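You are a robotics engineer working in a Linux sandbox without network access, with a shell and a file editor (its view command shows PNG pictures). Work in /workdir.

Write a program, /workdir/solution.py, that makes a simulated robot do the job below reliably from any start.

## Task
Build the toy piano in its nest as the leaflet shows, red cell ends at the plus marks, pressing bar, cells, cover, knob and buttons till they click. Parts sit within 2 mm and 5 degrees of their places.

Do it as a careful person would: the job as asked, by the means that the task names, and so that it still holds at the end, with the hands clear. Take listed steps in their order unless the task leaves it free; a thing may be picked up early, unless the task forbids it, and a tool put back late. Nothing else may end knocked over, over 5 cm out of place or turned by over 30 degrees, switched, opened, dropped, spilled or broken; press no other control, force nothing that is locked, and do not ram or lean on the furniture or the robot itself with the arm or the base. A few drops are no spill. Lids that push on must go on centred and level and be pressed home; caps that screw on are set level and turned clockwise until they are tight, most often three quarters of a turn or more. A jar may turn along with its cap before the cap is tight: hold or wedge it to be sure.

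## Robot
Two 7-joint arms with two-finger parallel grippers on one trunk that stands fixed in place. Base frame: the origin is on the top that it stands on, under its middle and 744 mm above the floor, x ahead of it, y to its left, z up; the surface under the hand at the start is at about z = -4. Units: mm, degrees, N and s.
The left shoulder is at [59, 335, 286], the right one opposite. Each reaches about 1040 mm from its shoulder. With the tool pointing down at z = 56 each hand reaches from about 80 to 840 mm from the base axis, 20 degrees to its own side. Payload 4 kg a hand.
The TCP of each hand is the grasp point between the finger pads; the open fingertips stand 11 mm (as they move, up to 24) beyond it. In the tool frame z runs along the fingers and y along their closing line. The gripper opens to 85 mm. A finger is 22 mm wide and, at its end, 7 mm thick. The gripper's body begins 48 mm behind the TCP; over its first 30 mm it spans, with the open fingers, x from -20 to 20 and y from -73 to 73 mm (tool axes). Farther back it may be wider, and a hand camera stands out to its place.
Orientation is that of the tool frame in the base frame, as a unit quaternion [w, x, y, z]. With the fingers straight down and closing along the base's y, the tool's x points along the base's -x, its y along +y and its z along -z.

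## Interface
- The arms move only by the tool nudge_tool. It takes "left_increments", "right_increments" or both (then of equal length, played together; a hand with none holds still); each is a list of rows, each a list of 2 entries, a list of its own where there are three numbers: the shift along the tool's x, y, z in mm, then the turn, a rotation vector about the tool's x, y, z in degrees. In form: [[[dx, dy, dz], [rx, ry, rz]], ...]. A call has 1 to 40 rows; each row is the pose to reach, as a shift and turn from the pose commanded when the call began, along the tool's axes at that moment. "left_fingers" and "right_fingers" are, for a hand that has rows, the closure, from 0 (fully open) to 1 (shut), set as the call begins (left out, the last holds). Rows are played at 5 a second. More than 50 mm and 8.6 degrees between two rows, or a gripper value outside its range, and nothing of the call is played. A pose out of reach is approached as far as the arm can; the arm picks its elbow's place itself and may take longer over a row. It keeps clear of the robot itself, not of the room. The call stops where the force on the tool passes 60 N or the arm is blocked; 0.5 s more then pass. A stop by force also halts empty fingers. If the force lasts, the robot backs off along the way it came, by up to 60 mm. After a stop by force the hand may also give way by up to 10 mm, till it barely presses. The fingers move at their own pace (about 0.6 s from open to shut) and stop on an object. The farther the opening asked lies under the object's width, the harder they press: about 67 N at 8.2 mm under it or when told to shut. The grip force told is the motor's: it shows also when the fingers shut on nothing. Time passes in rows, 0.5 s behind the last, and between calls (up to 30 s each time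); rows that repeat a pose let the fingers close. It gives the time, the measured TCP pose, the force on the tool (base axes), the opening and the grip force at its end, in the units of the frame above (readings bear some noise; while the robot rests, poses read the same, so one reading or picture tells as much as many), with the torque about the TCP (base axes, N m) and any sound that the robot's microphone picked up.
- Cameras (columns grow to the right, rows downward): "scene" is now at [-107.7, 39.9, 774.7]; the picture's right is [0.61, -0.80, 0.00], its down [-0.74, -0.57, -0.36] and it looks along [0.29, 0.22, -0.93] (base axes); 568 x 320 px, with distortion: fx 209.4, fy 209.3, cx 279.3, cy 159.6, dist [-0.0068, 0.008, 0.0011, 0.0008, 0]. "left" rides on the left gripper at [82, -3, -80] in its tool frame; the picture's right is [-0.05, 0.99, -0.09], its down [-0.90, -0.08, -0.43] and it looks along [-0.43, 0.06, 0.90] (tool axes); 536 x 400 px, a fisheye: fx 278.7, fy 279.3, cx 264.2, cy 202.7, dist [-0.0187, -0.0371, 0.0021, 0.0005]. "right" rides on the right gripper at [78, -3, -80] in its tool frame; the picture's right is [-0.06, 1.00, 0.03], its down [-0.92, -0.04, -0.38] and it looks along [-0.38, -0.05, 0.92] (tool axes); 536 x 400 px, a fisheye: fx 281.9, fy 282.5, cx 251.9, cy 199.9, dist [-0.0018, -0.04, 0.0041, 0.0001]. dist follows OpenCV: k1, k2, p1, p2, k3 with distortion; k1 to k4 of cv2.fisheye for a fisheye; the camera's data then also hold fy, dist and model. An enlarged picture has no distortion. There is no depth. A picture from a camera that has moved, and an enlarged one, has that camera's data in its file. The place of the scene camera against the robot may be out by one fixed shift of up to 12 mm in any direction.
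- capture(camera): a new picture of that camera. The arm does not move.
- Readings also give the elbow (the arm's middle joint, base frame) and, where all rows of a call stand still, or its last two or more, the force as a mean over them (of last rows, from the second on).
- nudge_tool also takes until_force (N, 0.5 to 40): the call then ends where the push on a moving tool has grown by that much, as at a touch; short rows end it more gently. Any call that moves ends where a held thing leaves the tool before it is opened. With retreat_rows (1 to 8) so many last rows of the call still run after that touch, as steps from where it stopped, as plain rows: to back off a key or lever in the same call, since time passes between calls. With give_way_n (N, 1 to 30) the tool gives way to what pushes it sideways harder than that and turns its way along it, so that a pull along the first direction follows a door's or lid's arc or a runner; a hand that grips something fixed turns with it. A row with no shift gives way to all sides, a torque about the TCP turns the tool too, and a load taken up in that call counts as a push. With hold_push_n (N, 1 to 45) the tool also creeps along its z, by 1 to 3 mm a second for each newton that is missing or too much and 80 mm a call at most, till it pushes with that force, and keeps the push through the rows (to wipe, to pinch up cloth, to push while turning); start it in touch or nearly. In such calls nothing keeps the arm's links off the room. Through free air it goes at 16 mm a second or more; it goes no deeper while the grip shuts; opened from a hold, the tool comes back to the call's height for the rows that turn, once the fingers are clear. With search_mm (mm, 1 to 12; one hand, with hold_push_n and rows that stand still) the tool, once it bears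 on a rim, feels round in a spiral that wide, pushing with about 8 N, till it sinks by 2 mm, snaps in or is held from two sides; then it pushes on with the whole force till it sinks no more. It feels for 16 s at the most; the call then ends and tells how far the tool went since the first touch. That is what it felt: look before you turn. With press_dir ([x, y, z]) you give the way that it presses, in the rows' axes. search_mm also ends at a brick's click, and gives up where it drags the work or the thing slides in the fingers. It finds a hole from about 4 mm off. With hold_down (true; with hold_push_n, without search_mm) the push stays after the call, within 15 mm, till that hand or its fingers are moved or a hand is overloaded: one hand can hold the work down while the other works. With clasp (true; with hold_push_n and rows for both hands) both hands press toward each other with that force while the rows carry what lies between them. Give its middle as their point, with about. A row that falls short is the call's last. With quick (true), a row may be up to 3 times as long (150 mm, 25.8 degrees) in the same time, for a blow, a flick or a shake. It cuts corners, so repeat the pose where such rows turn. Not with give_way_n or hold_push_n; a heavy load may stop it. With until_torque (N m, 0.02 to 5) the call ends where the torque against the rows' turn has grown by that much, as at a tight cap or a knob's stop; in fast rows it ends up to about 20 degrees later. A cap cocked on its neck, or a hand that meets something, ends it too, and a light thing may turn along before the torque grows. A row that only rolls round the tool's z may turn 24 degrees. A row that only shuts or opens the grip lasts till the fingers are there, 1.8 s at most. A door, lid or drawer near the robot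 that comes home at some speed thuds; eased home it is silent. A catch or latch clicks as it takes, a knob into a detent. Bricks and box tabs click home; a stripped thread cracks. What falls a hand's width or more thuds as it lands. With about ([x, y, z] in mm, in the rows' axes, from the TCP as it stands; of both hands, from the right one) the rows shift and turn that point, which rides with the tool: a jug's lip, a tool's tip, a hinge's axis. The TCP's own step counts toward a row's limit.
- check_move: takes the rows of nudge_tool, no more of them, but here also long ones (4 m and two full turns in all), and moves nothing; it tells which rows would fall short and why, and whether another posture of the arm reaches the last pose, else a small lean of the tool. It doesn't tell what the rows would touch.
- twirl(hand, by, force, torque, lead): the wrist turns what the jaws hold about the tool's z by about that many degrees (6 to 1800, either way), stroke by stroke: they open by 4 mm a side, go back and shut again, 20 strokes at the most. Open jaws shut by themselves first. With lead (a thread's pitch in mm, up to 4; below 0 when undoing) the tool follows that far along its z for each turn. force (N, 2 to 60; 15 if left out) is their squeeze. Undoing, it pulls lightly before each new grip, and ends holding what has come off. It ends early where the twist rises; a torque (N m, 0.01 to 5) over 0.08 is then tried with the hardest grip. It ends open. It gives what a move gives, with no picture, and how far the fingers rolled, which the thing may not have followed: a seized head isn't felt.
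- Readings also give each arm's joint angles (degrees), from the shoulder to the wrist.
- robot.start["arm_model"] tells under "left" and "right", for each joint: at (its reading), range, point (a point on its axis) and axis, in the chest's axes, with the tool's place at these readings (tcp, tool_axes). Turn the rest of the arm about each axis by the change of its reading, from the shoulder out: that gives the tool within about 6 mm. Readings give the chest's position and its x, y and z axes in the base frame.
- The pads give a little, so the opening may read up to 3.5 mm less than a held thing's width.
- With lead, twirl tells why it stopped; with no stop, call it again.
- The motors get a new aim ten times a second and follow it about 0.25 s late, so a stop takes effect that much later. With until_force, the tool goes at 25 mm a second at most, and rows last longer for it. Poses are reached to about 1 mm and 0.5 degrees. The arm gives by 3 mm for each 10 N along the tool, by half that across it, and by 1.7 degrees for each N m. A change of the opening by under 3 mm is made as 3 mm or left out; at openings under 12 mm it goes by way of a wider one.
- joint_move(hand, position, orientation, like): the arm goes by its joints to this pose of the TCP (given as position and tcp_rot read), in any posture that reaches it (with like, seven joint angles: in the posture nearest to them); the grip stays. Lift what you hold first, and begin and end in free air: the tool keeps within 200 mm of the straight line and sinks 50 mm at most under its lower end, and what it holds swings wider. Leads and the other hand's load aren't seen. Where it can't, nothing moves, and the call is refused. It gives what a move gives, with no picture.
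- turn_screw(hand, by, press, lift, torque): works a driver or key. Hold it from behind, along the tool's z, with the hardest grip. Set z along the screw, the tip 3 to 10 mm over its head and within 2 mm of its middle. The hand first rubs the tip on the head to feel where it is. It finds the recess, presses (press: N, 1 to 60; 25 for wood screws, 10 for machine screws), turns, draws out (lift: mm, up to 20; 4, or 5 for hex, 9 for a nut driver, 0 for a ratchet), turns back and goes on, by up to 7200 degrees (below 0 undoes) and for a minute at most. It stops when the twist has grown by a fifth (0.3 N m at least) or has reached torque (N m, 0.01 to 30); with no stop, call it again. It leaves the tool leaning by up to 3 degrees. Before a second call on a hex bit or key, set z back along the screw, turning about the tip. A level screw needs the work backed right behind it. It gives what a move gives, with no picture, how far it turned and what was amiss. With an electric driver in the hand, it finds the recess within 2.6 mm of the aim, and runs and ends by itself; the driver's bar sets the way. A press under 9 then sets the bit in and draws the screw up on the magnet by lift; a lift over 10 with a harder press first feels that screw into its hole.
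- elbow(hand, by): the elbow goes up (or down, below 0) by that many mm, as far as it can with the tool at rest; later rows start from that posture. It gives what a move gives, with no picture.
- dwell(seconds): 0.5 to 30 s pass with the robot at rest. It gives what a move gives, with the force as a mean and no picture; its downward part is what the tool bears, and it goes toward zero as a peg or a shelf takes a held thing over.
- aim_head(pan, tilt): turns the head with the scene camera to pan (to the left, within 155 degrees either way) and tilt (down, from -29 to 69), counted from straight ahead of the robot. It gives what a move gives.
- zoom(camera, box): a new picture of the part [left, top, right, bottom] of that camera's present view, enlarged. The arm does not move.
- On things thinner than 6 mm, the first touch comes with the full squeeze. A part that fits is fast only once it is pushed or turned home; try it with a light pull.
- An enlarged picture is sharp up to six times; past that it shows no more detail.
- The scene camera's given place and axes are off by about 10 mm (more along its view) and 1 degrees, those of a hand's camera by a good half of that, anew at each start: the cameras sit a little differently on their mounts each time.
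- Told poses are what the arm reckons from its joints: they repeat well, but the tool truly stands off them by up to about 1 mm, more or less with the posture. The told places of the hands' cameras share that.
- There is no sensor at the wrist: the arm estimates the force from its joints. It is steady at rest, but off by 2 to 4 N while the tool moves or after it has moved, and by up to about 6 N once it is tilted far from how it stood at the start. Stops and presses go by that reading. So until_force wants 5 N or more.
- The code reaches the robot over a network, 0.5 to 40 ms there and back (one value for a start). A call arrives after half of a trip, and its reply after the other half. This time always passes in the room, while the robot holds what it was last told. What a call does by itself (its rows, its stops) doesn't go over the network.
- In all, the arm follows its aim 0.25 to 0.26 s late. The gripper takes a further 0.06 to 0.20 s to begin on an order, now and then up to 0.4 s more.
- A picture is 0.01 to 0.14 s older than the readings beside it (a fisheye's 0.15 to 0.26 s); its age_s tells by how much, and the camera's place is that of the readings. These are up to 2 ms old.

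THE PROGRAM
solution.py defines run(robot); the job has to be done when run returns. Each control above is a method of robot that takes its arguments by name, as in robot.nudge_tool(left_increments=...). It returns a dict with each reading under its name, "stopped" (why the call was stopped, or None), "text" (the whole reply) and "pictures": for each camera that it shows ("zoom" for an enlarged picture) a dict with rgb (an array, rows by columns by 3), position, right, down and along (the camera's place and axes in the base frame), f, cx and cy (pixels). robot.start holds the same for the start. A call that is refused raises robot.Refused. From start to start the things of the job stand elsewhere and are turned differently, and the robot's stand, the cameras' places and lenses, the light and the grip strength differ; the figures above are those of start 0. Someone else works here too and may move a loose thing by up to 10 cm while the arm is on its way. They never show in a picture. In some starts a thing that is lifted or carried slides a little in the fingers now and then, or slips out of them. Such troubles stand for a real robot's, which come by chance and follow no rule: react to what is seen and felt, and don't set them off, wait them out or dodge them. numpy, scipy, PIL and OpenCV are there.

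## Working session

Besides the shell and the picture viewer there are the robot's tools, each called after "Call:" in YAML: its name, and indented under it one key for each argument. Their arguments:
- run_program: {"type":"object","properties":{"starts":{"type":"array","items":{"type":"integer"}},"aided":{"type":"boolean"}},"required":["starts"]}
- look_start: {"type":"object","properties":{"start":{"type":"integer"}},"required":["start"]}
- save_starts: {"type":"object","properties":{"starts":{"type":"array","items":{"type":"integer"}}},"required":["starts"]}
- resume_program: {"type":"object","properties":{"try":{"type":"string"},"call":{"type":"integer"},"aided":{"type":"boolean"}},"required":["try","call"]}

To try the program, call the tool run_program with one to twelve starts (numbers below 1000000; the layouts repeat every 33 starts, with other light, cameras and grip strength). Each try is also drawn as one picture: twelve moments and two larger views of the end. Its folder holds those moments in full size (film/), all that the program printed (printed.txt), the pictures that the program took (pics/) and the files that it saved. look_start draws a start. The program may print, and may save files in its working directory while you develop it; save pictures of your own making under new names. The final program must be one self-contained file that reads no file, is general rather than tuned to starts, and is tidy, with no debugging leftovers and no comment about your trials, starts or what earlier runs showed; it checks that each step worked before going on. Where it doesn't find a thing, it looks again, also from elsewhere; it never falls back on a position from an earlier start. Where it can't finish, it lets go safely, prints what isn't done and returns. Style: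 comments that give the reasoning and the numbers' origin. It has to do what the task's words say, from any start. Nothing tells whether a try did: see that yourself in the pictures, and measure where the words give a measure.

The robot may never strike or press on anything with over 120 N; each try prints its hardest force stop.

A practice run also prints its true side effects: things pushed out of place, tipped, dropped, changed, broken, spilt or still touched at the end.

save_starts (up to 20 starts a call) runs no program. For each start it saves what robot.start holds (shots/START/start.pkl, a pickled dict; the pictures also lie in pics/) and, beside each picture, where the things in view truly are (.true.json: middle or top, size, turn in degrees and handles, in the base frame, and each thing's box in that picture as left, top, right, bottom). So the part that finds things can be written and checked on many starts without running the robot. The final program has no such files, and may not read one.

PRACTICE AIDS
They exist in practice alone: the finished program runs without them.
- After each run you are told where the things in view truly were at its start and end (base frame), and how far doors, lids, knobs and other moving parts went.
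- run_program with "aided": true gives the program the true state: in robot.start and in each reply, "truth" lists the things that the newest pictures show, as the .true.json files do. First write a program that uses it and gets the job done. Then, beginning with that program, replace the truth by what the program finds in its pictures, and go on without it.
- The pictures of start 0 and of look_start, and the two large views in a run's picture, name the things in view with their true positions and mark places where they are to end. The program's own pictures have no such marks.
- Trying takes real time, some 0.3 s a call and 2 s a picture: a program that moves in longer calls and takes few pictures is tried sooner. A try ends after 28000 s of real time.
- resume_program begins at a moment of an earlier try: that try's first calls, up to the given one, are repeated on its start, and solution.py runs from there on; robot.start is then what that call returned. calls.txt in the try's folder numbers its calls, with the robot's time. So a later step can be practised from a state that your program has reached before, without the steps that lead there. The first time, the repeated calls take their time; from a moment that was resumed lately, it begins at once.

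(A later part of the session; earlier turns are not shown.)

```bash
cd /workdir && wc -l src/*.py && cat src/l_job.py
```

```text
    81 src/a_geom.py
   182 src/b_shape.py
   224 src/c_models.py
   277 src/d_vision.py
    88 src/e_detect.py
   383 src/f_arm.py
   139 src/g_setup.py
   141 src/h_kit.py
   172 src/i_find.py
   164 src/j_plan.py
   121 src/k_search.py
   339 src/l_job.py
  2311 total
# ---------------------------------------------------------------------------
# The job.
# ---------------------------------------------------------------------------
class Job:
    def __init__(self, rig, arms):
        self.rig, self.arms = rig, arms
        base = base_from_head(self.rig)
        columns = [(*arm.shoulder[:2], 55) for arm in self.arms] + [(-45, 0, 55)]
        self.room = Room(-4, base.pose @ shift(0, 235, -FLOOR_HEIGHT), columns)
        for arm, other in zip(self.arms, self.arms[::-1]):
            arm.room, arm.other = self.room, other
        # The arm that has the base at the handier distance measures it; the other one then only its own camera.
        first = min(self.arms, key=lambda arm: abs(np.linalg.norm((base.pose[:3, 3] - arm.shoulder)[:2]) - 400))
        base, redness = calibrate(first, base, (40, 40, 12, 5, 0.06), 3)
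        self.room.table = base.pose[2, 3] - FLOOR_HEIGHT
        self.room.leaflet = base.pose @ shift(0, 243, -FLOOR_HEIGHT)
        base, more = calibrate(first.other, base, (0.7, 0.7, 0.7, 0.1, 0.001), 2)
        sheet, hues = read_leaflet(self.arms, base)
        self.room.leaflet = flat(*sheet.pose[:2, 3], self.room.table, yaw_of(base.pose))
        self.parts = parts_list(hues, redness + more)
        self.piano = base       # the base with all that is built in so far
        self.table = Table(self.arms, base, self.parts)

    def seat(self, part, piano=None):
        piano = piano or self.piano
        pose = piano.pose @ part.seat
        pose[:3, 3] = piano.world(part.seat[:3, 3])
        return Body(part.kind.laid, pose, piano.scale)

    # Looking and planning ------------------------------------------------
    def look_from(self, body, cost):
        """A picture of the body from the cheapest place, by cost(arm, pose, the direction toward the camera)."""
        size = np.linalg.norm(np.ptp(body.shape.corners(), axis=0))
        places = [(arm, T, unit((T @ arm.mount)[:3, 3] - body.middle)) for arm in self.arms
                  for T in arm.outlooks(body.middle, 185 + 0.35 * size, 4 + size / 17)]
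        if not places:
            raise Setback("no camera can get over it")
        arm, T, _ = min(places, key=lambda place: cost(*place))
        arm.travel(T, WIDE)
        return arm, arm.look(around(body.middle, size / 2 + 35))

    def settle(self, part, arm, view, found):
        """Takes the best of what was found for the part, or notes that it is not there."""
        found = [body for body in found if body.score > 0.35 and self.table.loose(part.kind, body)]
        part.located = bool(found)
        if not found:
            self.table.refuted[part.looks].append(part.body)
            self.table.look_about(arm, part)
            raise Setback("it is not where it was seen")
        part.body = max(found, key=lambda body: body.score - apart(body, part.body) / 300)
        self.table.note(view, part.body.middle, part.kind.size / 2)
        self.table.forget(part.body)

    def inspect(self, part):
        """Looks at an upright part from above, with the hand that is likely to take it, turned about as it will be then."""
        kind, rough = part.kind, part.body
        carry = best_carry(*(holds(self.arms, kind, body, TAKE_GAP, lambda T, opening: 0)
                             for body in (rough, self.seat(part))), part.failures)

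        def cost(arm, T, direction):
            likely = carry.manner and arm is carry.manner.arm
            return tilt_of(toward(direction)) + (gap(T, rough.pose @ carry.take)[1] / 12 if likely else arm.effort(T) / 4 + 20)

        arm, view = self.look_from(rough, cost)
        hints = [replace(rough, score=1.0)] * part.located
        self.settle(part, arm, view, spot(view, part, self.room.table, rough.scale, rough.middle, 30, hints))
        part.body = best_fit(kind, part.body, [view], freedom(kind, 3, 5, 8), widths=(2, 1.2, 0.6, 0.3, 0.2))
        return [view]

    def examine(self, part):
        """Looks at a part that may lie anyhow, from above and from both sides."""
        across = part.body.pose[:3, 0 if part.kind is KEY else 1] * (1, 1, 0)
        views = []
        for wanted in (Z, unit(Z + 0.55 * unit(across)), unit(Z - 0.55 * unit(across))):
            arm, view = self.look_from(part.body, lambda arm, T, direction: np.linalg.norm(direction - wanted) + arm.effort(T) / 150)
            views.append(view)
        self.settle(part, arm, views[0], [fallen(views, part, self.piano)])
        return views

    def plan(self, part, view):
        """The next carry, and the free spot where it ends if the seat is easier to get to from there."""
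        kind, body = part.kind, part.body
        near = [self.piano] + part.bumps + self.table.neighbours(body)
        start = {}
        if tilt_of(body.pose) < 25:
            start = holds(self.arms, kind, body, TAKE_GAP, lambda T, opening: (
                12 * np.sqrt(crowding(raised(T, 1.5), opening, near)) + min(1.5 * clutter(view, body, T, opening), 30)))
        end = holds(self.arms, kind, self.seat(part).carried(shift(Z * kind.drop)), LEAVE_GAP,
                    lambda T, opening: 40 * np.sqrt(crowding(T, opening, [self.piano])))
        direct = best_carry(start, end, part.failures)
        options = [(direct.cost, direct, None)]
        least = [min((cost for cost, _ in ways.values()), default=np.inf) for ways in (start, end)]
        if direct.cost > sum(least) + DETOUR:
            for pose in itertools.islice(self.table.free_spots(kind.laid, np.eye(4)), 0, 200, 5):
                there = holds(self.arms, kind, replace(body, pose=pose), TAKE_GAP, lambda T, opening: 0)
                first, second = best_carry(start, there, part.failures), best_carry(there, end, [])
                options.append((first.cost + second.cost + DETOUR, first, pose))
                if options[-1][0] < sum(least) + DETOUR + 8:
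                    break
        if part.astray:
            pinch = best_pinch(self.arms, part, near)
            options.append((pinch.cost + DETOUR + least[1], pinch, None))
        cost, carry, pose = min(options, key=lambda option: option[0])
        if cost == np.inf:
            raise Setback("no hand can get at it")
        return carry, pose

    # Taking --------------------------------------------------------------
    def take(self, part, carry, views):
        arm, grip, kind, body = carry.manner.arm, carry.manner.grip, part.kind, part.body
        T = body.pose_at(grip.place[0]) @ carry.take
        arm.travel(raised(T, 45), grip.width * body.scale + TAKE_GAP)
        if arm.feel(raised(T, grip.depth + 16)) > 4:
            raise Setback("the hand met something above it")
        # This last picture, at a slant, gives the height, and shows whether the part is still there.
        views = views + [arm.look(body.world(body.shape.corners() * 1.1 + np.sign(body.shape.corners()) * 10))]
        body = replace(body, pivot=inv(body.pose) @ shift(body.middle) @ toward(views[0].eye - body.middle))
        body = fit(body, views, (1, 1, 6, 0, 0, 0, 0), search=(0, 0, span(9, 0.5), 0, 0, 0, 0))
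        body = best_fit(kind, centred(body), views, freedom(kind, 1, 1, 3), [self.piano])
        body = fit(body, views[-1:], freedom(kind, 0.7, 0.2, 0.3), [self.piano], widths=(0.8, 0.5, 0.3, 0.2))
        if body.score < (0.45 if part.astray else 0.6):
            raise Setback("it does not lie as it was seen")
        part.body = body
        T = body.pose_at(grip.place[0]) @ carry.take
        if arm.feel(raised(T, grip.depth + 5)) > 3 or arm.feel(T, 3) > grip.slack:
            part.bumps.append(Body(fingertip_marks(arm.opening), arm.pose))
            raise Setback("the fingers met something beside it")
        arm.close_on(grip.width * body.scale, kind.squeeze)
        # The pads centre it and square it up; what else the hand was off by stays.
        off = inv(T) @ arm.pose
        off = shift(off[:3, 3] * (1, 0, 1)) @ turn(rotvec(off) * Y)
        arm.load, arm.droop = Body(kind.laid, inv(carry.leave @ off), body.scale), kind.droop

    def hand_over(self, kind, giver, T, pinch, grasp):
        """The other hand takes the part in the air, from its top side."""
        taker, width = giver.other, pinch.width * giver.load.scale
        giver.travel(T)
        U = giver.pose @ giver.load.pose @ grasp
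        taker.parked = False
        taker.fly(U @ shift(Z * -90), width + MEET_GAP)
        try:
            if taker.feel(U) > 3:
                raise Setback("the hands do not get close enough to each other")
            taker.close_on(width, kind.squeeze)
            taker.load, taker.droop, giver.load = replace(giver.load, pose=inv(grasp)), 2 * kind.droop, None
        finally:
            free = giver if taker.load else taker
            free.grip(free.opening + MEET_GAP)
            free.move(free.aim @ shift(Z * -90), 12)

    # Setting down --------------------------------------------------------
    def set_aside(self, part, arm, pose):
        T = pose @ inv(arm.load.pose)
        arm.travel(T)
        if arm.feel(shift(Z * 12) @ T) > 3:
            raise Setback("something is in the way on the free spot")
        arm.feel(shift(Z * -6) @ T, 2)
        part.body, part.bumps = replace(arm.load, pose=pose), []
        arm.release(TAKE_GAP)

    def put_down(self, part, arm):
        """Sets the held part on a free spot: upright if the grasp allows, else as it lay."""
        attitude = np.eye(4) if stands_up(inv(arm.load.pose)) else turn(rotvec(part.body.pose))
        spots = list(itertools.islice(self.table.free_spots(part.kind.laid, attitude), 300))
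        costs = [arm.strain(WIDE, pose @ inv(arm.load.pose), shift(Z * 90) @ pose @ inv(arm.load.pose)) + i / 10
                 for i, pose in enumerate(spots)]
        if min(costs, default=np.inf) == np.inf:
            raise Setback("there is no free spot to set it down")
        self.set_aside(part, arm, spots[int(np.argmin(costs))])

    def measure(self, part, arm):
        """Finds the held part and the piano in the same pictures, so that the arm's own errors cancel; gives the seat."""
        kind, expected = part.kind, arm.load.carried(arm.pose)
        views = arm.look_over(expected) + [arm.look(around(self.seat(part).middle, 75))]
        expected = replace(expected, pivot=inv(arm.load.pose) @ shift(Z * 20))
        doubt, widths = (2, 0.5, 1, 1, 3, 0 if kind.repeat == ROUND else 1, 0), (0.8, 0.5, 0.3, 0.2)
        load = best_fit(kind, expected, views, doubt, widths=widths, search=(span(4, 0.5), 0, span(2, 0.5), 0, span(3, 0.5), 0, 0))
        if load.score < 0.75:
            # It may have slid or swung in the plane of the pads.
            slid = best_fit(kind, shaken(load, views, (6, 0, 4, 0, 8, 0)), views, doubt, widths=widths)
            load = slid if slid.score > load.score + 0.05 else load
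        if load.score < 0.4:
            raise Setback("it does not sit in the fingers as it was taken")
        arm.load = load.carried(inv(arm.pose))
        return self.seat(part, fit(self.piano, views, (0.7, 0.7, 0.5, 0.1, 0.1, 0.15, 0), [load], widths=widths))

    def insert(self, part, arm):
        """Lowers the held part onto its pins or into its rim by feel, presses it if it should click, and lets go."""
        kind, seat, clicks = part.kind, self.seat(part), self.rig.clicks

        def target(height):
            return shift(Z * height) @ seat.pose @ inv(arm.load.pose)

        def jammed():
            return arm.pose[2, 3] > target(max(kind.drop + 1.5, kind.entry - 3.5))[2, 3]

        arm.travel(target(kind.entry + 20))
        arm.move(target(kind.entry + 20), 12)
        seat = self.measure(part, arm)
        for attempt in range(3):
            arm.feel(target(kind.entry + 4))
            seat = self.measure(part, arm)
            arm.move(target(kind.entry + 2))
            arm.feel(target(kind.drop or -1.5), 2)
            if jammed() and attempt:
                arm.press(10, search_mm=3)
            if not jammed():
                break
            arm.ease()
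        else:
            raise Setback("it jams above its seat")
        # Pushed harder than they squeeze, the pads would slide down the part.
        for force in (20, 45):
            if kind.clicks and self.rig.clicks == clicks and arm.read("grip_force") > force - 6:
                with suppress(Setback):
                    arm.press(force)
        arm.release(LEAVE_GAP)

    def check_seat(self, part, arm, within):
        """Looks whether the part lies on its seat. One picture tells the height to about 2 mm."""
        arm.move(arm.aloft(arm.aim))
        arm.grip(70)
        seat = self.seat(part)
        views, widths = arm.look_over(seat), (0.8, 0.5, 0.3, 0.2)
        piano = fit(self.piano, views, (0.7, 0.7, 0.5, 0.1, 0.1, 0.15, 0), [seat], widths=widths)
        seat = self.seat(part, piano)
        part.body = fit(centred(seat), views, freedom(part.kind, 1, 1, 2), [piano], search=(0, 0, np.arange(0, within, 0.5), 0, 0, 0, 0))
        distance, angle = gap(part.body.pose, seat.pose)
        if part.body.score < 0.6 or distance > within or angle > within + 1:
            part.astray = True
            raise Setback(f"it has come to lie {distance:.1f} mm and {angle:.1f} degrees off its seat, or more")

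    def press_home(self, part, arm):
        """Presses on the top of the part with shut fingertips, till it clicks."""
        clicks = self.rig.clicks
        arm.grip(0)
        tips = apply(arm.aim, finger_points(0))
        top = part.body.world((*part.kind.grips[0].place, part.kind.shape.corners()[-1, 2]))
        T = shift(top - tips[tips[:, 2] < tips[:, 2].min() + 1].mean(0)) @ arm.aim
        arm.feel(shift(Z * 8) @ T)
        arm.feel(shift(Z * -4) @ T, 2)
        for force in (30, 45):
            if self.rig.clicks == clicks:
                arm.press(force)
        if self.rig.clicks == clicks:
            # The stiffest catches take 42 N, and the force read may be 4 N off: 2 mm more give 7 N more.
            arm.move(shift(Z * -2) @ arm.aim, 0.5)
        arm.ease()
        arm.move(shift(Z * 25) @ arm.aim, 8)
        if self.rig.clicks == clicks:
            part.astray = True
            raise Setback("it does not click")

    # One part after the other --------------------------------------------
    def advance(self, part):
        """Takes the part once, and brings it to its seat or to a better place."""
        if not part.located:
            part.body, part.bumps = self.table.next_sighting(part), []
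        views = self.examine(part) if part.astray else self.inspect(part)
        carry, aside = self.plan(part, views[0])
        arm, clicks = carry.manner.arm, self.rig.clicks
        part.failures.append(carry.manner)
        self.take(part, carry, views)
        if isinstance(carry.manner.grip, Pinch):
            if not stands_up(carry.leave) and (place := meeting(arm, part.kind)):
                self.hand_over(part.kind, arm, *place)
                arm = arm.other
            self.put_down(part, arm)
        elif aside is not None:
            self.set_aside(part, arm, aside)
        else:
            self.insert(part, arm)
            if not part.kind.clicks:
                self.check_seat(part, arm, 3)
            elif self.rig.clicks == clicks:
                self.check_seat(part, arm, 7)
                self.press_home(part, arm)
            part.seated = True
        part.failures.pop()

    def let_go(self, part):
        """Leaves both hands empty and clear, whatever went wrong."""
        for arm in sorted(self.arms, key=lambda arm: arm.load is not None):
            if arm.load and arm.holding:
                with suppress(Setback):
                    arm.ease()
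                    self.put_down(part, arm)
            if arm.load and arm.holding:
                with suppress(Setback):
                    arm.feel(shift(Z * (self.room.table - arm.aim[2, 3])) @ arm.aim, 10)
            if arm.load:
                last = arm.load.carried(arm.pose)
                part.body = Body(last.shape, flat(*last.pose[:2, 3], self.room.table + 20, yaw_of(last.pose)), last.scale)
                part.astray, part.located = True, False
                self.table.unseen[:] = 1
            if arm.load or arm.aloft(arm.pose)[2, 3] > arm.pose[2, 3] + 10:
                arm.release(LEAVE_GAP)

    def install(self, part):
        setbacks = 0
        for _ in range(16):
            try:
                self.advance(part)
            except Setback as setback:
                print(f"{part.name}: {setback}")
                with suppress(Setback):
                    self.let_go(part)
                setbacks += 1
                part.astray |= setbacks > 4
            if part.seated:
                shape = self.piano.shape.joined(part.kind.laid, part.seat[:3, 3])
                self.piano = replace(self.piano, shape=shape)
                self.room.tallest = max(self.room.tallest, self.piano.world(shape.corners())[:, 2].max() - self.room.table)
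                return
        raise Lost(f"the {part.name} could not be fitted")

    def build(self):
        while self.table.unseen.mean() > 0.1 and self.table.survey(1):
            pass
        try:
            for part in self.parts:
                self.install(part)
            print("The piano is built.")
        except Lost as loss:
            print(f"Stopped, as {loss}. Not fitted: {', '.join(part.name for part in self.parts if not part.seated)}.")
        for arm in self.arms:
            with suppress(Setback):
                arm.park()


def run(robot):
    rig = Rig(robot)
    arms = [Arm(rig, side) for side in ("left", "right")]
    for _ in range(3):
        try:
            return Job(rig, arms).build()
        except Setback as setback:
            print(f"Setting up: {setback}")
    print("Nothing is built.")
```

```bash
cd /workdir && cat src/h_kit.py src/k_search.py
```

```text
# ---------------------------------------------------------------------------
# The parts: how each kind is held, and where each one belongs.
# ---------------------------------------------------------------------------
HUES = dict(red=3, orange=26, yellow=50, green=129, teal=179, blue=224, purple=268, pink=332)
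ROUND = 15      # a round part counts as looking the same after every turn of so many degrees


@dataclass(frozen=True)
class Grip:
    """Where the pads take an upright part. Lengths are in the part's own frame, at scale 1."""
    width: float            # between the pads
    tips: float             # the height down to which the fingertips reach
    top: float              # the part's height there
    place: tuple = (0, 0)
    heading: int = 0        # the way that the held faces run
    cost: float = 0.0

    @property
    def depth(self):
        return self.top - self.tips

    @property
    def slack(self):
        """How far short the fingers may stop; a thin part may lie flat on something."""
        return self.depth if self.depth < 4 else 1.6

    def shifted(self, *offsets):
        """This grip, and the same at these offsets along x, for where something is in the way."""
        return [replace(self, place=(x, self.place[1]), cost=20 * (abs(x) > abs(offsets[0]))) for x in offsets]


@dataclass(frozen=True)
class Pinch:
    """Where the pads may take a part that lies anyhow, from any side that is square to their closing line."""
    place: tuple
    line: tuple
    width: float
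    reach: float            # how far beyond that place the fingertips go
    depth: float = 10.0
    slack: float = 3.0


@dataclass(eq=False)
class Kind:
    name: str
    shape: Shape
    repeat: int             # the turn after which it looks the same
    grips: list
    pinches: list
    entry: float            # how far above its seat it meets the pins or rims that guide it
    rest: float = 3.0       # about how high above the table its origin waits
    squeeze: float = 9.0    # how far under its width the fingers are told to close
    drop: float = 0.0       # how far above its seat it is let go, where the fingers have no room lower down
    droop: float = 0.0      # how far its ends hang down in the hand, as they swing
    clicks: bool = False

    @property
    def size(self):
        return float(np.linalg.norm(np.ptp(self.shape.corners(), axis=0)))

    @property
    def long(self):
        return self.repeat == 180

    @property
    def laid(self):
        """Its shape on a flat surface; the strip's own is that in which it sags between the rails of its rack."""
        return strip_shape() if self is STRIP else self.shape


def along(*sections):
    """Pinches every 14 mm along a long part, from (height of the middle, line, width, reach)."""
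    return [Pinch((x, 0, z), tuple(line), width, reach) for x in span(56, 14) for z, line, width, reach in sections]


def all_round(diameter, height, reach):
    return ([Pinch((0, 0, height / 2), tuple(turn(Z * yaw)[:3, 0]), diameter, reach) for yaw in range(0, 180, ROUND)]
            + [Pinch((0, 0, height / 2), tuple(Z), height, 0)])


# The board and the rubber strip are held by their edges, so gently; the board between two of the
# base's fins. A key's body has neighbours 2 mm away, but the stems are 20 mm apart. The rings
# around the speaker and the buttons are 6 mm high.
BOARD = Kind("contact board", board_shape(), 180, Grip(22, -1.5, 1.6).shifted(14, -14, 42, -42),
             along((0.8, Y, 22, 2.5), (0.8, Z, 1.6, -3)), 10.6, rest=13.6, squeeze=3.5, drop=7)
STRIP = Kind("dome strip", strip_shape(8), 180, [Grip(16, -0.6, 2.8)],
             along((1.4, Y, 16, 2.5), (4.4, Z, 8.8, 2)), 9, rest=7, squeeze=3.5, drop=2.5, droop=45)
KEY = Kind("key", key_shape(), 360, [Grip(8.1, 5, 13.75, (0, -22), 90), Grip(25.8, 4, 14, (0, -72), 90, 30)],
           [Pinch((0, y, 7), tuple(line), width, reach) for y, line, width, reach in (
               (-22, X, 8.1, 2), (-22, Z, 13.75, 3), (-55, X, 25.8, 2), (-55, Z, 14, -3), (-75, X, 25.8, 2))], 14, rest=2)
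BAR = Kind("key bar", bar_shape(), 180, Grip(14, 1.5, 8).shifted(0, 42, -42),
           along((4, Y, 14, 3), (4, Z, 8, 1)), 7.5, rest=13.6, clicks=True)
SPEAKER = Kind("speaker", speaker_shape(), ROUND, [Grip(39.6, 6, 12)], all_round(39.6, 12, 0), 6, squeeze=5, drop=3)
CELL = Kind("cell", cell_shape(), 360, Grip(14.3, -3.5, 3.5).shifted(0, 20, -20) + [Grip(50.4, -3.5, 3.5, (0, 0), 90, 20)],
            [Pinch((x, 0, 0), tuple(turn(X * roll)[:3, 1]), 14.3, 3.5) for x in span(20, 10) for roll in (0, 25, -25)]
            + [Pinch((0, 0, 0), tuple(X), 50.4, 3)], 12.3, rest=12, clicks=True)
COVER = Kind("cover", cover_shape(), 360, Grip(8.6, 7.5, 24, (0, 9.3)).shifted(0, 25, -25),
             [Pinch((0, 9.3, 14), tuple(Y), 8.6, 5)], 8, rest=22.7, clicks=True)
BUTTON = Kind("button", cap_shape(8.95, 12.85, 6.8, 15.7), ROUND, [Grip(17.9, 7, 12.85)],
              all_round(17.9, 14, -0.5), 6, rest=4, clicks=True)
KNOB = Kind("knob", cap_shape(12.45, 13.4, 11.1, 15.2), ROUND, [Grip(24.9, 5, 13.4)],
            all_round(24.9, 14, 0), 9, rest=4, clicks=True)


@dataclass(eq=False)
class Part:
    name: str
    kind: Kind
    seat: np.ndarray        # its pose on the base
    hue: float = None
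    body: Body = None       # where it was last seen
    located: bool = False   # whether it should still be there
    astray: bool = False    # whether it has fallen, and may lie on any face
    seated: bool = False
    failures: list = field(default_factory=list)    # the manners of holding it that did not work out
    bumps: list = field(default_factory=list)       # where the fingers met something beside it

    @property
    def looks(self):
        """The same for parts that can stand in for each other."""
        return self.kind.name, self.hue


def parts_list(hues, redness):
    """The parts in the leaflet's order, with the colours read from it and the cells turned to the plus marks."""
    def coloured(kind, seats, seen, names):
        _, order = linear_sum_assignment(wrap(np.subtract.outer(seen, [HUES[name] for name in names])) ** 2)
        return [Part(f"{names[i]} {kind.name}", kind, seat, HUES[names[i]]) for i, seat in zip(order, seats)]

    names = list(HUES)
    return [Part(BOARD.name, BOARD, shift(0, -72, 2.05)),
            Part(STRIP.name, STRIP, shift(0, -72, 3.65)),
            *coloured(KEY, [shift(x, 0, 12.8) for x in KEY_X], hues[:8], names),
            Part(BAR.name, BAR, shift(0, 0, 25.6)),
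            Part(SPEAKER.name, SPEAKER, shift(-96, 39, 0)),
            *[Part(f"cell {i + 1}", CELL, flat(x, 41, 10.9, 0 if redness[i] > 0 else 180)) for i, x in enumerate(CELL_X)],
            Part(COVER.name, COVER, shift(0, 19, 38.7)),
            *coloured(KNOB, [shift(94, 27, 38.7)], hues[11:], names),
            *coloured(BUTTON, [shift(x, -14, 38.7) for x in SOCKET_X], hues[8:11], names)]


# ---------------------------------------------------------------------------
# Keeping track of what lies where on the table.
# ---------------------------------------------------------------------------
class Table:
    def __init__(self, arms, base, parts):
        self.arms, self.room, self.base, self.parts = arms, arms[0].room, base, parts
        # The bench ends about 620 mm to the left of the base and 370 before it; the wall is 420 behind it.
        grid = np.array(list(itertools.product(span(600, 40), span(360, 40) + 30, [-FLOOR_HEIGHT])))
        points = apply(base.pose, grid)
        self.points = points[[self.room.clearance(np.append(p, 0)[None]) > -20 for p in points]]
        self.unseen = np.ones(len(self.points))
        self.sightings = {part.looks: [] for part in parts}     # the best first
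        self.refuted = {part.looks: [] for part in parts}       # those that a closer look did not bear out
        # Where both arms reach, from x = 0 to 800 and y = -550 to 550 in cells of 2 mm: whether it looked bare.
        self.bare = np.zeros((400, 550), bool)

    @cached_property
    def lookouts(self):
        """Poses high above the table, each with the points that its camera sees steeply, past the fingers."""
        found = []
        for arm, bearing, radius, spin, tilt in itertools.product(
                self.arms, range(-90, 91, 18), (260, 380, 500, 620), (0, 80, -80, 155, -155), (0, 20)):
            T = arm.charted([bearing, radius, self.room.table + 270, 0, 0, spin]) @ turn(Y * tilt)
            if arm.posture(T) and self.room.clearance(arm.balls(T, WIDE)) > 30:
                camera = T @ arm.mount
                q = apply(inv(camera), self.points)
                ray = unit(self.points - camera[:3, 3])
                found.append((arm, T, (np.abs(q[:, :2]).max(1) < 0.68 * q[:, 2]) & (ray[:, 2] < -0.75)
                              & (ray @ T[:3, 0] > -0.6 * ray @ T[:3, 2])))
        return found

    def survey(self, weights):
        """Takes the picture that shows most of the weighted, unseen points for the least travel, if there is one."""
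        wanted = weights * self.unseen
        arm, T, seen = max(self.lookouts, key=lambda c: c[2] @ wanted / (c[0].effort(c[1]) + 30 + 15 * c[0].parked))
        if seen @ wanted < 0.5:
            return False
        self.lookouts = [c for c in self.lookouts if c[1] is not T]
        with suppress(Setback):
            arm.travel(T, WIDE)
            view = arm.look(apply(arm.pose @ arm.mount, around(Z, 0.78)))
            self.unseen[seen] = 0
            self.note(view, view.on_level(view.centre - (0, 60), self.room.table), 300)
        return True

    def note(self, view, middle, reach):
        """Looks in the view for bare table, and for the parts that have not yet been seen clearly."""
        x, y = np.indices(self.bare.shape)
        uv = view.project(np.dstack([2 * x, 2 * y - 550, 0 * x + self.room.table]))[0]
        shown = view.shows(uv) & (sample(cv2.erode(np.uint8(view.open), np.ones((15, 15))), uv) > 0)
        self.bare[shown] = sample(cv2.dilate(np.uint8(view.steps | (view.chroma() > 0.5)), np.ones((5, 5))), uv)[shown] == 0
        waiting = [part for part in self.parts if not part.seated]
        for looks, part in {part.looks: part for part in waiting[::-1]}.items():
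            known = self.sightings[looks]
            if sum(body.score > 0.7 for body in known) < sum(other.looks == looks for other in waiting):
                for body in spot(view, part, self.room.table, self.base.scale, middle, reach):
                    if self.loose(part.kind, body):
                        body.score *= 0.6 ** sum(covers(other, body) for other in self.refuted[looks])
                        known.append(body)
                known.sort(key=lambda body: -body.score)
                known[:] = [body for i, body in enumerate(known) if all(apart(body, other) > 11 for other in known[:i])]

    def look_about(self, arm, part):
        """A thing that was moved lies within 100 mm; all else may have changed as well."""
        self.unseen[:] = 1
        self.note(arm.look(around(part.body.middle, 110 + part.kind.size / 2)), part.body.middle, 130)

    def loose(self, kind, body):
        """Whether it is neither printed on a leaflet nor built in already."""
        seats = [self.base.world(part.seat[:3, 3]) for part in self.parts if part.seated and part.kind is kind]
        return (self.room.clearance(np.append(body.middle, 0)[None]) > -12
                and all(np.linalg.norm((body.pose[:3, 3] - seat)[:2]) > 12 for seat in seats))

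    def forget(self, body):
        """Drops the sightings of anything at the body's place: look-alikes go with the thing itself."""
        for known in self.sightings.values():
            known[:] = [other for other in known if not covers(body, other)]

    def next_sighting(self, part):
        """The likeliest place of the part. If none is known, looks around its last place first, then everywhere."""
        known = self.sightings[part.looks]
        last = part.body or self.base
        for _ in range(3):
            for reach in (130, 300, np.inf):
                near = np.linalg.norm(self.points - last.middle, axis=1) < reach
                while not (known and known[0].score > 0.33) and self.survey(near):
                    pass
            if known:
                return known.pop(int(np.argmax([body.score - part.astray * apart(body, last) / 500 for body in known])))
            self.unseen[:] = 1
            part.astray = True
        raise Lost(f"the {part.name} is nowhere to be seen")

    def neighbours(self, body):
        return [other for known in self.sightings.values() for other in known
                if other.score > 0.6 and 14 < apart(body, other) < 160]

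    def free_spots(self, shape, attitude):
        """Poses on bare table, with room for the fingers, for a part that lies so; the handiest for both arms first."""
        spots = [shift(x, y, self.room.table) for x in range(160, 660, 25) for y in range(-400, 401, 25)]
        spots.sort(key=lambda T: max(abs(np.linalg.norm((T[:3, 3] - arm.shoulder)[:2]) - 440) for arm in self.arms))
        corners = apply(attitude, shape.corners() * self.base.scale)
        lo, hi = corners.min(0), corners.max(0)
        margin = 20 if max(hi - lo) < 110 else 10
        patch = np.array(list(itertools.product(*(span((b - a) / 2 + margin, 2) for a, b in zip(lo[:2], hi)), [0])))
        # The cover's top is as plain as the table.
        taken = [self.base] + [body for known in self.sightings.values() for body in known if body.score > 0.5]
        for T, yaw in itertools.product(spots, range(0, 360, 30)):
            x, y, _ = apply(T @ turn(Z * yaw), patch).T
            pose = T @ turn(Z * yaw) @ shift(-(lo[0] + hi[0]) / 2, -(lo[1] + hi[1]) / 2, -lo[2]) @ attitude
            if (self.bare[np.int32(x / 2), np.int32(y / 2 + 275)].all()
                    and not any(covers(body, Body(shape, pose)) for body in taken)):
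                yield pose


def covers(body, other):
    """Whether the other one's middle lies on the body, seen from above."""
    lo, hi = body.shape.corners()[[0, -1], :2]
    return bool(np.all(np.abs(body.local(other.middle)[:2] - (lo + hi) / 2) < (hi - lo) / 2 + 5))
```

```bash
cd /workdir && cat src/f_arm.py
```

```text
# ---------------------------------------------------------------------------
# The arms: what they reach, what they must keep clear of, and how they move and look.
# ---------------------------------------------------------------------------
WIDE = 85.2                     # the opening read with the fingers fully open
DOWN = np.diag([1.0, -1, -1, 1])


class Setback(Exception):
    """A step did not work out; the text says what was seen or felt."""


class Lost(Exception):
    """A step cannot be done at all."""


def hand_pose(heading, tilt):
    """The tool with its camera toward the heading and the fingers leaning that way by tilt."""
    return turn(Z * heading) @ turn(Y * -tilt) @ DOWN


def raised(T, height):
    """The tool moved up by that much, in the plane of its pads."""
    return shift(unit(Z - T[:3, 1] * T[2, 1]) * height) @ T


def zyz(R):
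    return np.degrees([np.arctan2(R[1, 2], R[0, 2]), np.arccos(np.clip(R[2, 2], -1, 1)),
                       np.arctan2(R[2, 1], -R[2, 0])])


def straight(A, B, step):
    """Poses from A (left out) to B, at most step mm and a sixth of that in degrees apart."""
    distance, angle = gap(A, B)
    count = int(max(distance, angle * 6) / step) + 1
    return [blend(A, B, (i + 1) / count) for i in range(count)]


class Rig:
    """The robot with its newest readings."""

    def __init__(self, robot):
        self.robot = robot
        self.readings = dict(robot.start)
        self.clicks = 0

    def call(self, name, **arguments):
        try:
            reply = getattr(self.robot, name)(**arguments)
        except self.robot.Refused as refusal:
            raise Setback(f"{name} was refused: {refusal}") from None
        self.readings.update(reply)
        self.clicks += any(sound in str(reply.get("heard")) for sound in ("snap", "click"))
        return reply


@dataclass
class Room:
    """The table's height, the middle of the leaflet's foot, and the robot's own columns (x, y, radius)."""
    table: float
    leaflet: np.ndarray
    columns: list
    tallest: float = 50.0       # the cover with its handle, while it lies on the table

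    def clearance(self, balls):
        """The least gap between these balls (x, y, z, radius) and what stands up from the table."""
        x, y, z = apply(inv(self.leaflet), balls[:, :3]).T
        # The sheet is 420 mm wide, stands 265 high and leans back by 30 degrees against the wall;
        # another kit's leaflet stands in line with it on the right.
        beside = np.minimum(np.abs(x) - 212, 520 - x)
        gaps = [np.maximum.reduce([beside, z - 275, 0.5 * z - 0.866 * y]), 170 - y]
        gaps += [np.hypot(balls[:, 0] - a, balls[:, 1] - b) - r for a, b, r in self.columns]
        return float(np.min(np.array(gaps) - balls[:, 3]))


class Arm:
    def __init__(self, rig, side):
        self.rig, self.side = rig, side
        self.sign = 1 if side == "left" else -1
        model = rig.readings["arm_model"][side]
        points = np.vstack([model["point"], model["tcp"]]) + rig.readings["chest position"]
        self.shoulder = np.append(points[0, :2], points[1, 2])
        self.upper, self.fore, self.hand = np.linalg.norm(points[3::2] - points[1:-1:2], axis=1)
        self.lens = rig.readings["pictures"][side]
        self.told_mount = inv(self.pose) @ camera_pose(self.lens)
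        self.correction = np.eye(4)     # from the camera's told pose to its true one
        self.load = None                # the held part, in the tool frame
        self.droop = 0.0                # how far its ends hang down
        self.aim, self.aim_readings = self.pose, 1      # the pose commanded, and how many readings tell it
        self.room = self.other = None
        self.parked = False

    def read(self, name):
        return np.array(self.rig.readings[f"{self.side}_{name}"], float)

    @property
    def pose(self):
        T = shift(self.read("position"))
        T[:3, :3] = Rotation.from_quat(np.roll(self.read("tcp_rot"), -1)).as_matrix()
        return T

    @property
    def opening(self):
        return float(np.clip(self.read("opening"), 0, WIDE))

    @property
    def holding(self):
        """Empty fingers bear no force, unless they have shut on each other."""
        return self.read("grip_force") > 2.5 and self.opening > 0.6

    @property
    def mount(self):
        return self.told_mount @ self.correction

    # Reach ---------------------------------------------------------------
    def wrist(self, T):
        return T[:3, 3] - self.hand * T[:3, 2] - self.shoulder

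    def bend(self, T):
        squares = np.sum(self.wrist(T) ** 2) - self.upper ** 2 - self.fore ** 2
        return np.degrees(np.arccos(np.clip(squares / (2 * self.upper * self.fore), -1, 1)))

    def joints_for(self, T, swivel):
        """Shoulder and wrist are ball joints, so the elbow's swivel from straight up fixes all seven angles."""
        line, bend = unit(self.wrist(T)), self.bend(T)
        out = turn(line * swivel)[:3, :3] @ unit(Z - line * line[2])
        upper = unit(line * (self.upper + self.fore * np.cos(np.radians(bend)))
                     + out * self.fore * np.sin(np.radians(bend)))
        hinge = np.cross(out, line)
        frame = np.column_stack([np.cross(hinge, upper), hinge, upper])
        first = zyz(frame)
        if abs(first[2]) > 90:
            first = first * (1, -1, 1) + (180, 0, 180)
        last = zyz((frame @ turn(Y * bend)[:3, :3]).T @ T[:3, :3]) + (0, 0, 180)
        return wrap(np.r_[first * (-self.sign, 1, self.sign), bend, last * (self.sign, 1, self.sign)])

    def posture(self, T):
        """Joint angles a few degrees inside their ranges, and how strained they are; None if out of reach."""
        bend = self.bend(T)
        if 20 < bend < 142.5:
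            for swivel in (0, 10, -10, 20, -20, 32, -32):
                q = self.joints_for(T, swivel)
                if abs(q[4]) < 125 and 15 < q[5] < 112 and abs(q[6]) < 168:
                    return q, abs(swivel) + max(0, bend - 137) * 3 + max(0, 38 - bend)
        return None

    def strain(self, opening, T, *others):
        """The cost of working at T, infinite unless it and the other poses can be reached."""
        posture = self.posture(T)
        room = self.room.clearance(self.balls(T, opening))
        if posture is None or room < -4 or any(self.posture(U) is None for U in others):
            return np.inf
        return posture[1] + max(0, abs(posture[0][6]) - 150) + max(0, 15 - room) + 3 * self.parked

    def balls(self, T, opening=None, load=None):
        """Balls (x, y, z, radius) that fill the fingers, palm, camera and wrist, and mark a load's corners."""
        opening = self.opening if opening is None else opening
        tip = fingertip(opening)
        rows = [(0, g * y, z, r) for g in (-1, 1) for y, z, r in (
            (opening / 2 + 3, tip - 12, 12), (opening / 2 + 20, tip - 62, 22), (43 + opening / 10, -68, 22))]
        rows += [(0, 0, z, 48) for z in (-100, -170, -240, -310)] + [(80, 0, -90, 30)]
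        if load is not None:
            rows += [(*p, 0) for p in load.world(load.shape.corners())]
        rows = np.array(rows, float)
        rows[:, :3] = apply(T, rows[:, :3])
        return rows

    # Paths ---------------------------------------------------------------
    def chart(self, T, roll):
        """A pose as the wrist's bearing and radius, the height, the tool's lean, and its spin.

        Straight lines in these values stay within reach and wind the last joint (now at roll) the right way.
        """
        wrist = self.wrist(T)
        bearing = np.degrees(np.arctan2(wrist[1], wrist[0]))
        local = turn(Z * -bearing) @ T
        lean = unit(np.cross(-Z, local[:3, 2])) * (180 - tilt_of(local))
        near = -self.sign * roll
        spin = near + wrap(yaw_of(turn(-lean) @ local) - near)
        return np.array([bearing, np.hypot(*wrist[:2]), T[2, 3], lean[0], lean[1], spin])

    def charted(self, values):
        bearing, radius, height, lean_x, lean_y, spin = values
        swing = turn(Z * bearing)
        T = swing @ turn((lean_x, lean_y, 0)) @ hand_pose(spin, 0)
        T[:3, 3] = self.shoulder + swing[:3, 0] * radius + self.hand * T[:3, 2]
        T[2, 3] = height
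        return T

    def sweep(self, a, b):
        coarse = [self.charted(a + (b - a) * t) for t in np.linspace(0, 1, 7)]
        # A row may be 50 mm and 8.6 degrees long. A part is carried at half that speed.
        step = 44 if self.load is None else 22
        count = int(6 * max(max(d / step, angle / 7.8) for d, angle in map(gap, coarse, coarse[1:]))) + 1
        return [self.charted(a + (b - a) * (i + 1) / count) for i in range(count)]

    def aloft(self, T):
        """The pose, raised if need be till hand and load pass over all that lies on the table."""
        balls = self.balls(T, load=self.load)
        lowest = np.min(balls[:, 2] - balls[:, 3]) - (self.droop if self.load else 0)
        return shift(Z * max(0, self.room.table + self.room.tallest + 14 - lowest)) @ T

    def route(self, A, B, roll):
        """The sweep from A to B, with a step aside at either end where it would graze something."""
        def room_for(poses):
            if not all(15 < self.bend(T) < 144.5 for T in poses):
                return -1e3
            return self.room.clearance(np.vstack([self.balls(T, load=self.load) for T in poses]))

        def asides(T):
            forward, outward = -self.room.leaflet[:3, 1], unit((T[:3, 3] - self.shoulder) * (1, 1, 0))
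            return [0 * Z, forward * 60, outward * 70, X * 80, forward * 130, outward * 150, forward * 60 + Z * 150]

        wanted = min(12, room_for([A]) - 1, room_for([B]) - 1)
        tried = []
        for a, b in sorted(itertools.product(asides(A), asides(B)), key=lambda ab: np.linalg.norm(ab, axis=1).sum()):
            first, last = shift(a) @ A, shift(b) @ B
            poses = (straight(A, first, 35) + self.sweep(self.chart(first, self.read("joint angles")[6]),
                                                         self.chart(last, roll)) + straight(last, B, 35))
            tried.append((room_for(poses), poses))
            if tried[-1][0] >= wanted:
                break
        room, poses = max(tried, key=lambda pair: pair[0])
        if room < min(wanted, -5):
            raise Setback(f"the {self.side} hand has no free way")
        return poses

    # Moves ---------------------------------------------------------------
    def play(self, poses, opening=None, **options):
        """Plays these poses as rows.

        Rows count from the pose commanded, which is not told. The joints stick and slip around it
        by up to 0.6 mm at the tool, so it is taken as the mean of the readings since the last long move.
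        """
        back = inv(self.aim)
        options[f"{self.side}_increments"] = [[(back @ T)[:3, 3].tolist(), rotvec(back @ T).tolist()] for T in poses]
        if opening is not None:
            options[f"{self.side}_fingers"] = float(np.clip(1 - opening / WIDE, 0, 1))
        reply = self.rig.call("nudge_tool", **options)
        distance, angle = gap(self.aim, poses[-1])
        kept = distance < 100 and angle < 10 and self.near(poses[-1], 2) and not reply["stopped"]
        self.aim_readings = min(self.aim_readings + 1, 8) if kept else 1
        self.aim = blend(poses[-1], self.pose, 1 / self.aim_readings)
        if self.load is not None and not self.holding:
            raise Setback("it slipped out of the fingers")
        return reply

    def grip(self, opening):
        self.play([self.aim] * 3, opening)

    def close_on(self, width, squeeze):
        self.grip(max(0.0, width - squeeze) if width > 12 else 0.0)
        # The pads give, so the opening reads up to 3.5 mm low.
        if not (self.holding and width - 4.5 < self.opening < width + 3):
            raise Setback(f"the fingers closed to {self.opening:.1f} mm with {self.read('grip_force'):.0f} N "
                          f"on a part {width:.1f} mm wide")

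    def move(self, T, step=25, opening=None, **options):
        """A straight move. The repeated rows let the arm come to rest before a picture, which is 0.26 s old."""
        return self.play(straight(self.aim, T, step) + [T] * 2, opening, **options)

    def feel(self, T, step=5):
        """A slow move that ends at a touch; gives how far short it ended."""
        self.move(T, step, until_force=8)
        return gap(self.pose, T)[0]

    def press(self, force, **options):
        """Pushes straight down with that force."""
        return self.play([self.aim] * 6, hold_push_n=force, press_dir=(-self.aim[2, :3]).tolist(), **options)

    def ease(self):
        """Takes most of a push off, but not all, so as not to pull; the arm gives by 0.3 mm a newton."""
        for _ in range(3):
            if self.read("ft_force")[2] > 14:
                self.move(shift(Z * 0.3 * (self.read("ft_force")[2] - 6)) @ self.aim)

    def release(self, spare):
        """Opens by that much, and draws the fingers up along their pads. Openings under 12 mm would overshoot."""
        self.load = None
        self.ease()
        self.grip(max(self.opening + spare, 12.5))
        self.play(straight(self.aim, raised(self.aim, 25), 8))

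    def travel(self, T, opening=None):
        """Goes to that pose, or as near above it as is clear of things, with the other arm out of the way."""
        self.other.park()
        self.parked = False
        self.fly(T, opening)

    def fly(self, T, opening=None):
        here, A, B = self.aim, self.aloft(self.aim), self.aloft(T)
        if self.posture(B) is None:
            raise Setback(f"out of the {self.side} hand's reach")
        joints = self.posture(B)[0]
        poses = straight(here, A, 25 if self.load is None else 12) + self.route(A, B, joints[6]) + [B] * 3
        # At 22 rows a call, its whole turn stays under 180 degrees.
        for part in np.array_split(np.array(poses), (len(poses) + 21) // 22):
            reply = self.play(list(part), opening)
            if reply["stopped"] or not self.near(part[-1]):
                break
        # The arm lets its elbow drift, and may wind its shoulder up to the stops that way.
        wound = np.abs(self.read("joint angles")[[0, 2, 4]]) > (155, 125, 150)
        if not self.near(B) or wound.any():
            if np.linalg.norm(self.read("ft_force")) > 20:
                raise Setback(f"the {self.side} hand met something on its way")
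            self.change_posture(B)

    def near(self, T, within=5):
        distance, angle = gap(self.pose, T)
        return distance < within and angle < 0.4 * within

    def change_posture(self, T):
        """Goes by the joints where rows fall short; from higher up, since the tool may then sink by 50 mm."""
        high = shift(Z * 60) @ T
        joints = (self.posture(high) or self.posture(T))[0]
        self.move(shift(Z * 60) @ self.aloft(self.pose))
        quaternion = np.roll(Rotation.from_matrix(T[:3, :3]).as_quat(), 1)
        self.rig.call("joint_move", hand=self.side, position=high[:3, 3].tolist(),
                      orientation=quaternion.tolist(), like=joints.tolist())
        self.aim = self.pose
        self.move(T)
        if not self.near(T):
            raise Setback(f"the {self.side} hand fell short")

    def park(self):
        """Folds the arm away to its own side, above the height of the leaflets."""
        if not self.parked:
            spin = self.chart(self.pose, self.read("joint angles")[6])[5]
            self.fly(self.charted([self.sign * 70, 320, 310, 0, 0, np.clip(spin, -140, 140)]))
            self.parked = True

    # Pictures ------------------------------------------------------------
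    def outlooks(self, point, distance, slant=12):
        """Poses within reach from which the camera sees that point, at a slant toward the fingers (which are at 40)."""
        ahead = np.array([-np.sin(np.radians(slant)), 0, np.cos(np.radians(slant))])
        found = []
        for heading, tilt in itertools.product(range(0, 360, 20), (0, 15, 30, 45)):
            T = shift(point) @ hand_pose(heading, tilt) @ shift(-self.mount[:3, 3] - ahead * distance)
            posture = self.posture(T)
            if posture and posture[1] < 12 and self.room.clearance(self.balls(T, WIDE)) > 25:
                found.append(T)
        return found

    def effort(self, T):
        """About how many rows the way there takes."""
        now = self.chart(self.pose, self.read("joint angles")[6])
        then = self.chart(T, self.joints_for(T, 0)[6])
        distance, angle = gap(self.pose, T)
        return max(distance / 44, angle / 7.8, abs(then[5] - now[5]) / 10) + 20 * self.parked

    def look(self, points):
        """An enlarged picture that holds these points, as far as the camera sees them."""
        lens = self.lens
        q = apply(inv(self.pose @ self.mount), points)
        # The fisheye's frame ends at slopes of about 1.2 sideways and 0.85 up and down.
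        limit = np.array([1.1, 0.85])
        slopes = np.clip(q[:, :2] / np.maximum(q[:, 2:], 1), -limit, limit)
        # Enlarged pictures are square, and gain nothing past six times.
        half = np.clip(np.ptp(slopes, axis=0).max() / 2, 0.17, 0.8)
        middle = np.clip((slopes.min(0) + slopes.max(0)) / 2, half - limit, limit - half)
        corners = middle + half * np.array([(-1, -1), (-1, 1), (1, -1), (1, 1)])
        angle = np.arctan(np.linalg.norm(corners, axis=1, keepdims=True))
        radius = angle * np.polyval(np.append(lens["dist"][::-1], 1), angle ** 2) * lens["f"]
        uv = np.clip(unit(corners) * radius + (lens["cx"], lens["cy"]), 0, lens["rgb"].shape[1::-1])
        box = [int(v) for v in np.sort(uv, axis=0)[1:3].ravel()]
        picture = self.rig.call("zoom", camera=self.side, box=box)["pictures"]["zoom"]
        told = camera_pose(picture)
        return View(picture, told @ self.correction, [Body(gripper_shape(self.opening), told @ inv(self.told_mount))])

    def look_over(self, body):
        """Pictures of all of the body; of a long one, in two halves to get more detail."""
        corners = body.shape.corners()
        size, middle = np.ptp(corners, axis=0), corners.mean(0)
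        corners = corners + 8 * np.sign(corners - middle)
        if size.max() < 80:
            return [self.look(body.world(corners))]
        along = size == size.max()
        return [self.look(body.world(np.where(along, half(corners, middle), corners))) for half in (np.minimum, np.maximum)]


def around(point, reach):
    return np.asarray(point, float) + reach * np.array([X, -X, Y, -Y])
```

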